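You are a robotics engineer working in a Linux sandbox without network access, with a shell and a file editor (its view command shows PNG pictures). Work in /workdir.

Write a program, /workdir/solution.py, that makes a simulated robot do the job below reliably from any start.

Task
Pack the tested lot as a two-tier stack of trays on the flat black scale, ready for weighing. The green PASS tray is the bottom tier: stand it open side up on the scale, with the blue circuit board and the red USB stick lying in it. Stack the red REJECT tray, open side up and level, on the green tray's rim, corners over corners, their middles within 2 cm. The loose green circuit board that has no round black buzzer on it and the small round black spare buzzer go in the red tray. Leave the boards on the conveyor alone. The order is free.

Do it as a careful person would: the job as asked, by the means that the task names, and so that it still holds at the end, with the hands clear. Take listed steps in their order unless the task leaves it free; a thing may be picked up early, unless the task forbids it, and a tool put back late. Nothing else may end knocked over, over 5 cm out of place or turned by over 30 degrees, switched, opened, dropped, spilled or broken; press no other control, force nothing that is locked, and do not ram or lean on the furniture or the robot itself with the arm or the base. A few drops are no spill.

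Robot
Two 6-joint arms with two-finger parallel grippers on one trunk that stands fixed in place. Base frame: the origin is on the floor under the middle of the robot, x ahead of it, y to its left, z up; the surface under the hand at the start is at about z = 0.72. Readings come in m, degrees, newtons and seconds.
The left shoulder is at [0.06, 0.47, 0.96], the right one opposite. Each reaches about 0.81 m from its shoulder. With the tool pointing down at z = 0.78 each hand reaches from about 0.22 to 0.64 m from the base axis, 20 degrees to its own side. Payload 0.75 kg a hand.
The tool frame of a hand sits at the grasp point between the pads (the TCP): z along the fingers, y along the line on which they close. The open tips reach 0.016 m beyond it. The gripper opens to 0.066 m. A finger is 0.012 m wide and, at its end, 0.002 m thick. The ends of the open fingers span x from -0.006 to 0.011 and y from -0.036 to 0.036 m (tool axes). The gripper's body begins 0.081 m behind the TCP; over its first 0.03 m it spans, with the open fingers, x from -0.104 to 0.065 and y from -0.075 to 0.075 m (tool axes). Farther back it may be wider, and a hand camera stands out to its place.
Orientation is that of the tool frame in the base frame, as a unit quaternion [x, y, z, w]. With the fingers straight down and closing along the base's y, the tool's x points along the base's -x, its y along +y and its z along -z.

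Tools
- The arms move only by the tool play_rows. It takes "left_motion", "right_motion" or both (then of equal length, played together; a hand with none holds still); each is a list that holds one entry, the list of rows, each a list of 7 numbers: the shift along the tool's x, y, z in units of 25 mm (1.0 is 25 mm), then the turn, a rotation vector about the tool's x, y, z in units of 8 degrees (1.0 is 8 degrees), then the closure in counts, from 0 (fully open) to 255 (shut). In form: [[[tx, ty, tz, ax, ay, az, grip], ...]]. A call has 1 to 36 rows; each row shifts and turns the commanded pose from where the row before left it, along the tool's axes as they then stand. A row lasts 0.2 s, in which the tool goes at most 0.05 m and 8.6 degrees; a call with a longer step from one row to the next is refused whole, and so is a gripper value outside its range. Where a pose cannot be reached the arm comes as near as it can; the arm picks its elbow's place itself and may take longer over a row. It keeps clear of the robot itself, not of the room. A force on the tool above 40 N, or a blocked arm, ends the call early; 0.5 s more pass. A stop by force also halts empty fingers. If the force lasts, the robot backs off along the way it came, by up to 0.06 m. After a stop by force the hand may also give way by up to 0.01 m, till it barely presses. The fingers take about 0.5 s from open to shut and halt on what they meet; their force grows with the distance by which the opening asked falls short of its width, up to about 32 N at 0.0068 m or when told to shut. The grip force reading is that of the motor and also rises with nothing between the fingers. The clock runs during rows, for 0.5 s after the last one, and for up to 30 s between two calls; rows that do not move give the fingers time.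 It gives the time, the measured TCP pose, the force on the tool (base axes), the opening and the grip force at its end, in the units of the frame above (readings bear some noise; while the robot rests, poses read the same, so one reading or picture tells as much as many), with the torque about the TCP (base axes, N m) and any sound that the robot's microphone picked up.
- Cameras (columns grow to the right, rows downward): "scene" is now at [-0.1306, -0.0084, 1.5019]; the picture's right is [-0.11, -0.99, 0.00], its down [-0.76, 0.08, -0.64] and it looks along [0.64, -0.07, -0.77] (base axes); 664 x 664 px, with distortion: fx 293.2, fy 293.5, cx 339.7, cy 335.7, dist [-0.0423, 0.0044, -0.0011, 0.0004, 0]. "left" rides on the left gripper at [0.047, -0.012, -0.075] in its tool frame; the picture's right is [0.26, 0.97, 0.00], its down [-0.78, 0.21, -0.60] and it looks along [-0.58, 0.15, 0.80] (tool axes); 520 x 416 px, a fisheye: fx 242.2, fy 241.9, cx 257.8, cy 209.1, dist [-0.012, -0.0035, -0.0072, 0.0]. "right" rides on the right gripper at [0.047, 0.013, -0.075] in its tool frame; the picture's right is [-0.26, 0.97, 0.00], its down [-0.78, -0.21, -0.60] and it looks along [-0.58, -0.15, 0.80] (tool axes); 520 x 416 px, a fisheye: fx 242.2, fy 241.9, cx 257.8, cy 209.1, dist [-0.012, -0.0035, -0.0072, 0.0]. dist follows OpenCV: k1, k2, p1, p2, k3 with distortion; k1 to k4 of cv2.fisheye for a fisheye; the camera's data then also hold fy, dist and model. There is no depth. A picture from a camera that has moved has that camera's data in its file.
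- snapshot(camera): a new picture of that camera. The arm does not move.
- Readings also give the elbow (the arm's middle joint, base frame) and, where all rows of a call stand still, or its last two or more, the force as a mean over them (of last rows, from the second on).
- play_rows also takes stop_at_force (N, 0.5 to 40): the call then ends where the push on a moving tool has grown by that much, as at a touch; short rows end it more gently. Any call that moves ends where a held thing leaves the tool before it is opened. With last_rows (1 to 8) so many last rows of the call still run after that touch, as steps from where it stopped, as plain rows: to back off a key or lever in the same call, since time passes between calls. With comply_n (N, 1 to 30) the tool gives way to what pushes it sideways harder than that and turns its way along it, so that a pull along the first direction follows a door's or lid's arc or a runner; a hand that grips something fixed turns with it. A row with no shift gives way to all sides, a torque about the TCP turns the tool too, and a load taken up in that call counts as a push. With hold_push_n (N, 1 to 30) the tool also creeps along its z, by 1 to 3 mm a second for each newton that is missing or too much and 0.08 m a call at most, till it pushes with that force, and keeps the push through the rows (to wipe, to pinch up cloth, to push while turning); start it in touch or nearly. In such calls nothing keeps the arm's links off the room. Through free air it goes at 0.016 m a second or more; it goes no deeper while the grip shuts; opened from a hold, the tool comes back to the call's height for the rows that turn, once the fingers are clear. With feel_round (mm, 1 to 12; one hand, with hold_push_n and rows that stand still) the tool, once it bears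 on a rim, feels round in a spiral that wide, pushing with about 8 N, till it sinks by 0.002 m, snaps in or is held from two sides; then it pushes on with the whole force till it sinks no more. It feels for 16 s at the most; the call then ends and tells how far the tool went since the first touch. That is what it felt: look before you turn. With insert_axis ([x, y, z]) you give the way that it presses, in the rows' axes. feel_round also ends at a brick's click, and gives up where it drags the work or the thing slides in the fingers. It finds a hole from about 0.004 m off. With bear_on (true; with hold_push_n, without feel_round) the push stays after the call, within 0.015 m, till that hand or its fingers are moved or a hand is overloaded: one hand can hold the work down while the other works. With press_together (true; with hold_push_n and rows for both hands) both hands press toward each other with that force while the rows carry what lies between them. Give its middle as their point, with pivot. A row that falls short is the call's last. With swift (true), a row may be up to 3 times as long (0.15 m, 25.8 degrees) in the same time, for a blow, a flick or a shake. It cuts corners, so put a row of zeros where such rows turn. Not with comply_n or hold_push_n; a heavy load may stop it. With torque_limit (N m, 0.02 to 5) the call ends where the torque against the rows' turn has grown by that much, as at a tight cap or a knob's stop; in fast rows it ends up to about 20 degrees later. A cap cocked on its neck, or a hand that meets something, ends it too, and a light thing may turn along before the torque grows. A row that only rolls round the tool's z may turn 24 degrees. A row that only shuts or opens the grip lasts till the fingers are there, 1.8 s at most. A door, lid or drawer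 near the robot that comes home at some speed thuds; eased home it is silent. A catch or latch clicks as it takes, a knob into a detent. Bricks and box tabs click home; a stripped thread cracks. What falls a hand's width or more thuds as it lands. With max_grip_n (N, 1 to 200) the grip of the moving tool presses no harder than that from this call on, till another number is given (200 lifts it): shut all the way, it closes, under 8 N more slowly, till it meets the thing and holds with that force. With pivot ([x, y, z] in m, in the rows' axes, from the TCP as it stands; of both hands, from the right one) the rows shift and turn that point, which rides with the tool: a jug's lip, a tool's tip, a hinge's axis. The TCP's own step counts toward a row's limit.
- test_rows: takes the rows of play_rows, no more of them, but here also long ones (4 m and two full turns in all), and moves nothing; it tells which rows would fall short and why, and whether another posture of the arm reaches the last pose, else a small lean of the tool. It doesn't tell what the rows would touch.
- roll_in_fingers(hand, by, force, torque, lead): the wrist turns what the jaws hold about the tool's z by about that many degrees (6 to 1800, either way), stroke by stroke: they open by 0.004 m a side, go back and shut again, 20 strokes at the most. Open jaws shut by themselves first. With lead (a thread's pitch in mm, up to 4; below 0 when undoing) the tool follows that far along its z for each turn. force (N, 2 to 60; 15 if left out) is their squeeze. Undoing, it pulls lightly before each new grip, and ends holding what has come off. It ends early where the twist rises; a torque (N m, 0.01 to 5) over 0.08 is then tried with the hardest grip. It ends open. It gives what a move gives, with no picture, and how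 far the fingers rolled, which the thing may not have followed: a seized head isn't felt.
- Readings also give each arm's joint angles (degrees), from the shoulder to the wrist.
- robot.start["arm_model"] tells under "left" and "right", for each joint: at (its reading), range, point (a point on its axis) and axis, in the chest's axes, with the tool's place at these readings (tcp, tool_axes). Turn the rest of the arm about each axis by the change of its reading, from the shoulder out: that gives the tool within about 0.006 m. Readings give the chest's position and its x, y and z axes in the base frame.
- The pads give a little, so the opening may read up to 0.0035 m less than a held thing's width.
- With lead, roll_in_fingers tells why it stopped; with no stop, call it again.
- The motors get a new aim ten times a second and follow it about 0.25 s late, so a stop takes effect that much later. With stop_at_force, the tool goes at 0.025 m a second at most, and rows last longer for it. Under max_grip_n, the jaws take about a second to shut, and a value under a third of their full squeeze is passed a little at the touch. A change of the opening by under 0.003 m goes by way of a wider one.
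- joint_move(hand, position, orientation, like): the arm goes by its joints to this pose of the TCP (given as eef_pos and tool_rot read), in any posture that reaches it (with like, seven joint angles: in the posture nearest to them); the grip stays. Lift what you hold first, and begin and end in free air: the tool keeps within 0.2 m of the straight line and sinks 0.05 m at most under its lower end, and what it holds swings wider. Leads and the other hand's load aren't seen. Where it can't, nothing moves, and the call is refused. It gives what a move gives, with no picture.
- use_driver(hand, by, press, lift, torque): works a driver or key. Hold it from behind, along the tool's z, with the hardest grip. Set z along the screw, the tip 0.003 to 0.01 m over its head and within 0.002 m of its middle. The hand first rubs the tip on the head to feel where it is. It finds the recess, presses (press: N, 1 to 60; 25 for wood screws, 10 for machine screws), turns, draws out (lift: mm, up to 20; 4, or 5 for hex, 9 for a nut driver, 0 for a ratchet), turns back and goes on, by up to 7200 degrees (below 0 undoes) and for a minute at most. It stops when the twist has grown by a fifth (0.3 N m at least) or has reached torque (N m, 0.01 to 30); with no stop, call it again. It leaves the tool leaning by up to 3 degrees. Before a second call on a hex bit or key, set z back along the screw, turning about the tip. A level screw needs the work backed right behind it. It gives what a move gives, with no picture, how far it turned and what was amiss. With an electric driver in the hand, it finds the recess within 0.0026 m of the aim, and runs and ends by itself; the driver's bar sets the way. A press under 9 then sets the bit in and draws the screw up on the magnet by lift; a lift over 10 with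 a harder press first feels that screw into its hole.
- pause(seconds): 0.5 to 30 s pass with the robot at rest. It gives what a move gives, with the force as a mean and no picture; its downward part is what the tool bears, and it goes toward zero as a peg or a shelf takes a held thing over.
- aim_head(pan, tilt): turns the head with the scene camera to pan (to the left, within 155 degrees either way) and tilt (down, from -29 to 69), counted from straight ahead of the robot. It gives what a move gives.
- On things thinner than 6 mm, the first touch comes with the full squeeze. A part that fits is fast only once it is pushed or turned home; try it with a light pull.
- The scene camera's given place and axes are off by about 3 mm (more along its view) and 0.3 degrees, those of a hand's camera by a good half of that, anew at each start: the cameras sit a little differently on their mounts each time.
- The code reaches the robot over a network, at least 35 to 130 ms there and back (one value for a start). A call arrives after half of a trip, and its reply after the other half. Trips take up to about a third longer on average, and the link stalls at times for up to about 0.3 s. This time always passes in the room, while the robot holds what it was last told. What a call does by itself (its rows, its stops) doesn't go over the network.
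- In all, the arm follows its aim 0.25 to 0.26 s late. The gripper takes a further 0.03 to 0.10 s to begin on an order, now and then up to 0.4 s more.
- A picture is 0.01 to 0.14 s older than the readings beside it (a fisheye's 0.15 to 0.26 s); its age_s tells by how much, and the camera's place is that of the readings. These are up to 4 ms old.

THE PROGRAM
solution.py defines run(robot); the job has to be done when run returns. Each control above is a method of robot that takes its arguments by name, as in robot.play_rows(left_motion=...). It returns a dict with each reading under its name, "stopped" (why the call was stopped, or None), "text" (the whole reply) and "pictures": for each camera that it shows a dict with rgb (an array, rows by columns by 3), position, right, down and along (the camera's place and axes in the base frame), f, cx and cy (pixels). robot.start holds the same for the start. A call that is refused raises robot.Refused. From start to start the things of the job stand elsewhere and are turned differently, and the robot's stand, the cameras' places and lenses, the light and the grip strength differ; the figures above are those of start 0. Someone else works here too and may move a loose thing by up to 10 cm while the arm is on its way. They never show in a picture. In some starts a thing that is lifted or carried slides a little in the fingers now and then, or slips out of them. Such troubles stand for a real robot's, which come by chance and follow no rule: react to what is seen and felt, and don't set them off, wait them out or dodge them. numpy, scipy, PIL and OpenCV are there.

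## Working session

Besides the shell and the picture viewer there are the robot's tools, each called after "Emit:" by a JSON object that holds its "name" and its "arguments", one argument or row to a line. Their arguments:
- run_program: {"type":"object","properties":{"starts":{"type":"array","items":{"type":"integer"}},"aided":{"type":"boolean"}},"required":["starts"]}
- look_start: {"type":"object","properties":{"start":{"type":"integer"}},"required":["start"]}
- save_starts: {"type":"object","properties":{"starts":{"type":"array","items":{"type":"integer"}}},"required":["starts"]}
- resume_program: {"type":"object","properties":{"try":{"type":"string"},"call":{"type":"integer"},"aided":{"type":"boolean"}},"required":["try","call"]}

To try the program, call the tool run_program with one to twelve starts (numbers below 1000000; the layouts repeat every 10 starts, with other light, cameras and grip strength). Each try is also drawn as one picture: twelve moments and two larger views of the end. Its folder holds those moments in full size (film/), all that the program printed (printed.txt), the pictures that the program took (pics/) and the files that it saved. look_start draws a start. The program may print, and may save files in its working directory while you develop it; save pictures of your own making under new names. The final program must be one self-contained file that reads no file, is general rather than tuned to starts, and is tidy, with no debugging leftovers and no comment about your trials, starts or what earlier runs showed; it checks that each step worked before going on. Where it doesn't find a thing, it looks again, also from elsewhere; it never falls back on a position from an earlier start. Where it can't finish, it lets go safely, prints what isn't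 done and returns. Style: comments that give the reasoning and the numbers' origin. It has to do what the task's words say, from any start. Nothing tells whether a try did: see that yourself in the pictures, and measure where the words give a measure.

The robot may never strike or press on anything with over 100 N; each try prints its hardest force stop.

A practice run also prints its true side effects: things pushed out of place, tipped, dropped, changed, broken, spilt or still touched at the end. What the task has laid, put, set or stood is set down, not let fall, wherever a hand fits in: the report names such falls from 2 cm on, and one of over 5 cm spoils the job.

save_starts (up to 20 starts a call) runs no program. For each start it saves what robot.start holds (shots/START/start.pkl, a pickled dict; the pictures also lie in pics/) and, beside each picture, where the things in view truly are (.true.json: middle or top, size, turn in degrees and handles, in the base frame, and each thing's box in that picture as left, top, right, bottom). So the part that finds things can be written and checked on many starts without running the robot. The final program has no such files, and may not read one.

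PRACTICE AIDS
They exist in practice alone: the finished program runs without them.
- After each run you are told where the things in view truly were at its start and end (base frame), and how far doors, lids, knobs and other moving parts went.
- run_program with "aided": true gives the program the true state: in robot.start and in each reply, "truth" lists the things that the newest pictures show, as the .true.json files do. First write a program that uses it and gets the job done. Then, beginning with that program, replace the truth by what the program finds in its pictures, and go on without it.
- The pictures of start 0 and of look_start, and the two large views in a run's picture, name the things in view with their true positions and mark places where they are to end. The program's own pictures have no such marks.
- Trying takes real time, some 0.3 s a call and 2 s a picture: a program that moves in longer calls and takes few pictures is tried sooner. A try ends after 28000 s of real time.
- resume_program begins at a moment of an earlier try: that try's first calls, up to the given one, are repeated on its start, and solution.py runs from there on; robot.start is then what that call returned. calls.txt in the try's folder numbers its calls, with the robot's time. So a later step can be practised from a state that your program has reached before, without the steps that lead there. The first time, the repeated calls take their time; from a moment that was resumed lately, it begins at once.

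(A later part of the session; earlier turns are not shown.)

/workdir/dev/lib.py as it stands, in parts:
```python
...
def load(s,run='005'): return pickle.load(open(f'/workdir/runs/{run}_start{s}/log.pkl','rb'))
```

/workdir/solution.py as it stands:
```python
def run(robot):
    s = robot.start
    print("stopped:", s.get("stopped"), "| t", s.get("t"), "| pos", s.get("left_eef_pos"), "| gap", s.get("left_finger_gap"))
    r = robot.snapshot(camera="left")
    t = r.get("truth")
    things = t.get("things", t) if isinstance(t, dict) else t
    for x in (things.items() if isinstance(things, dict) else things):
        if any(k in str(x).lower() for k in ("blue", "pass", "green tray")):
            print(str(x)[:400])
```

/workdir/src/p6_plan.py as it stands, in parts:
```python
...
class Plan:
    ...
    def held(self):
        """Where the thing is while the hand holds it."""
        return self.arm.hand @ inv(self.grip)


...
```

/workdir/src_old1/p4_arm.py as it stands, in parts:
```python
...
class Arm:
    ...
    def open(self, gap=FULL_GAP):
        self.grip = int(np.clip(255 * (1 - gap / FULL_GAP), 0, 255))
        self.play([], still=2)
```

Emit:
{"name": "resume_program", "arguments": {
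  "try": "073_start140333",
  "call": 140,
  "aided": true
}}

```text
start 140333: the program ran to its end; ended at 264 s after 1 calls; force stops 0; side effects: board is still touched; picture: runs/076_start140333/film.png
truly, at the start (base frame, m): pass tray middle [0.294, 0.219, 0.737], turned 76.0 degrees; kitchen scale pan top [0.378, 0.023, 0.738], turned -90.0 degrees; circuit board middle [0.45, 0.228, 0.727], turned 155.0 degrees; pass tray top [0.294, 0.219, 0.723], turned 76.0 degrees; usb stick middle [0.375, -0.301, 0.724], turned 65.0 degrees; reject tray middle [0.3, -0.158, 0.737], turned -90.0 degrees; circuit board without a buzzer middle [0.392, 0.421, 0.726], turned -134.0 degrees; reject tray top [0.3, -0.158, 0.723], turned -90.0 degrees; spare buzzer middle [0.562, -0.117, 0.725], turned 47.0 degrees; black stop button middle [0.55, 0.28, 0.779], slid to -0.0 (shut 0.0, open 0.005); kitchen scale tare button middle [0.274, -0.032, 0.739], slid to -0.0 (shut 0.0, open 0.002); green start button middle [0.55, 0.34, 0.779], slid to -0.0 (shut 0.0, open 0.005); kitchen scale middle [0.36, 0.023, 0.729], turned -90.0 degrees; station selector middle [0.55, 0.405, 0.784], turned to 60.0 degrees (shut 0.0, open 120.0); red emergency stop middle [0.645, 0.285, 0.799], slid to 0.0 (shut 0.0, open 0.008); left switch lead middle [0.724, 0.217, 0.853]
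truly, at the end (base frame, m): pass tray middle [0.374, 0.022, 0.755], turned 93.0 degrees; kitchen scale pan top [0.378, 0.023, 0.738], turned -90.0 degrees; circuit board middle [0.371, 0.044, 0.792], turned -178.0 degrees; pass tray top [0.374, 0.022, 0.741], turned 93.0 degrees; usb stick middle [0.372, -0.022, 0.746], turned 3.0 degrees; reject tray middle [0.3, -0.158, 0.737], turned -90.0 degrees; circuit board without a buzzer middle [0.392, 0.421, 0.726], turned -134.0 degrees; reject tray top [0.3, -0.158, 0.723], turned -90.0 degrees; kitchen scale middle [0.36, 0.023, 0.729], turned -90.0 degrees; kitchen scale tare button middle [0.274, -0.032, 0.739], slid to -0.0 (shut 0.0, open 0.002); number five board carrier middle [0.58, 0.073, 0.733], turned 0.0 degrees; black stop button middle [0.55, 0.28, 0.779], slid to -0.0 (shut 0.0, open 0.005); green start button middle [0.55, 0.34, 0.779], slid to -0.0 (shut 0.0, open 0.005); red emergency stop middle [0.645, 0.285, 0.799], slid to 0.0 (shut 0.0, open 0.008); station selector middle [0.55, 0.405, 0.784], turned to 60.0 degrees (shut 0.0, open 120.0); left switch lead middle [0.724, 0.217, 0.853]
truly, parts that move: black stop button slides from 0 (shut) to 5 (open) mm: -0 at the start, -0 to -0 on the way, -0 at the end; kitchen scale tare button slides from 0 (shut) to 2 (open) mm: -0 at the start, -0 to -0 on the way, -0 at the end; green start button slides from 0 (shut) to 5 (open) mm: -0 at the start, -0 to -0 on the way, -0 at the end; station selector turns from 0 (shut) to 120 (open) degrees: 60 at the start, 60 to 60 on the way, 60 at the end; red emergency stop slides from 0 (shut) to 8 (open) mm: 0 at the start, 0 to 0 on the way, 0 at the end
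stopped: None | t 263.9 | pos [0.3467, 0.0486, 0.8129] | gap 0.0043
{'name': 'pass tray', 'centre': [0.374, 0.022, 0.755], 'size': [0.16, 0.12, 0.035], 'yaw': 93.0, 'tilt': 0, 'foot_top_z': [0.738, 0.773]}
{'name': 'pass tray', 'top': [0.374, 0.022, 0.741], 'size': [0.148, 0.108], 'yaw': 93.0}
```

```bash
cd /workdir; cp solution.py dev/probe.py; cp dev/final_v9.py solution.py; cmp solution.py runs/073_start140333/solution.py && echo restored
```

```text
restored
```

```bash
cd /workdir/runs/073_start140333; python3 - <<'E'
import glob,os,json,cv2,numpy as np
pics=sorted(os.path.basename(f) for f in glob.glob('pics/*.png') if not os.path.basename(f).startswith('000'))
snaps=[l.split() for l in open('calls.txt') if 'snapshot' in l]
print(len(pics),len(snaps))
for p,s in list(zip(pics,snaps))[13:29]:
    print(p,s[0],s[1],json.load(open('pics/'+p[:-4]+'.json'))['position'] if os.path.exists('pics/'+p[:-4]+'.json') else '')
cv2.imwrite('/workdir/v/held.png',np.hstack([cv2.resize(cv2.imread('pics/%s_left.png'%n),None,fx=1.4,fy=1.4) for n in ('125','170')]))
E
sed -n 100,116p calls.txt
```

```text
51 51
098_scene.png 79 133.2 [-0.1348, 0.0, 1.4957]
101_left.png 81 143.8 [0.3739, 0.0311, 0.9589]
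104_left.png 84 149.7 [0.4279, 0.2853, 0.9012]
109_left.png 88 154.8 [0.4396, 0.2859, 0.9017]
111_left.png 90 157.1 [0.4416, 0.2852, 0.8483]
125_left.png 102 175.6 [0.3412, 0.0869, 0.8942]
138_scene.png 113 193.2 [-0.1348, 0.0, 1.4957]
142_left.png 116 204.7 [0.3578, 0.0468, 0.9918]
144_left.png 118 209.8 [0.3738, 0.028, 0.9588]
148_left.png 121 229.2 [0.3773, 0.0277, 0.9552]
153_left.png 125 245.2 [0.371, 0.0195, 0.9364]
155_left.png 127 247.4 [0.375, 0.0187, 0.8805]
170_left.png 140 263.9 [0.3706, 0.0191, 0.8937]
188_left.png 156 296.2 [0.3787, 0.0274, 0.9574]
190_scene.png 158 304.3 [-0.1348, 0.0, 1.4957]
193_right.png 161 311.2 [0.3058, -0.1635, 0.9447]
100 169.7 s play_rows
101 175.4 s play_rows
102 175.6 s snapshot
103 176.8 s play_rows
104 178.5 s play_rows
105 179.9 s play_rows
106 181.1 s play_rows
107 182.4 s play_rows
108 183.3 s joint_move
109 184.6 s play_rows
110 186.8 s play_rows
111 188.7 s play_rows
112 193.1 s play_rows
113 193.2 s snapshot
114 203.2 s play_rows
115 204.6 s play_rows
116 204.7 s snapshot
```

View /workdir/v/held.png

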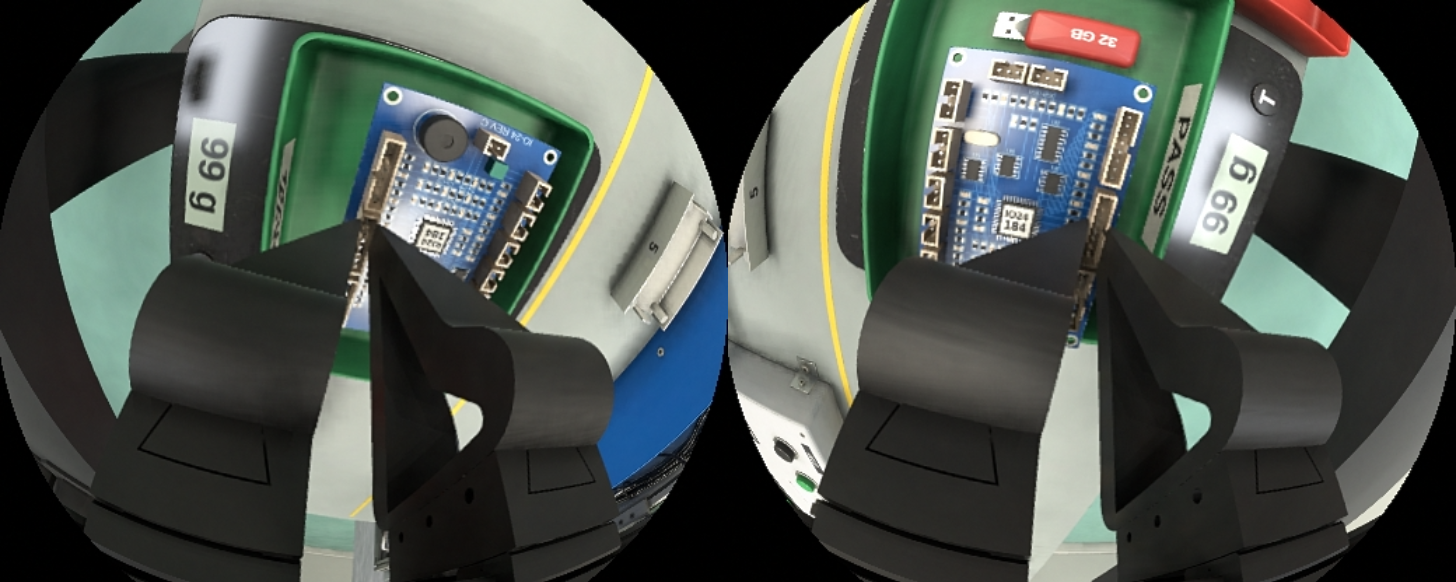

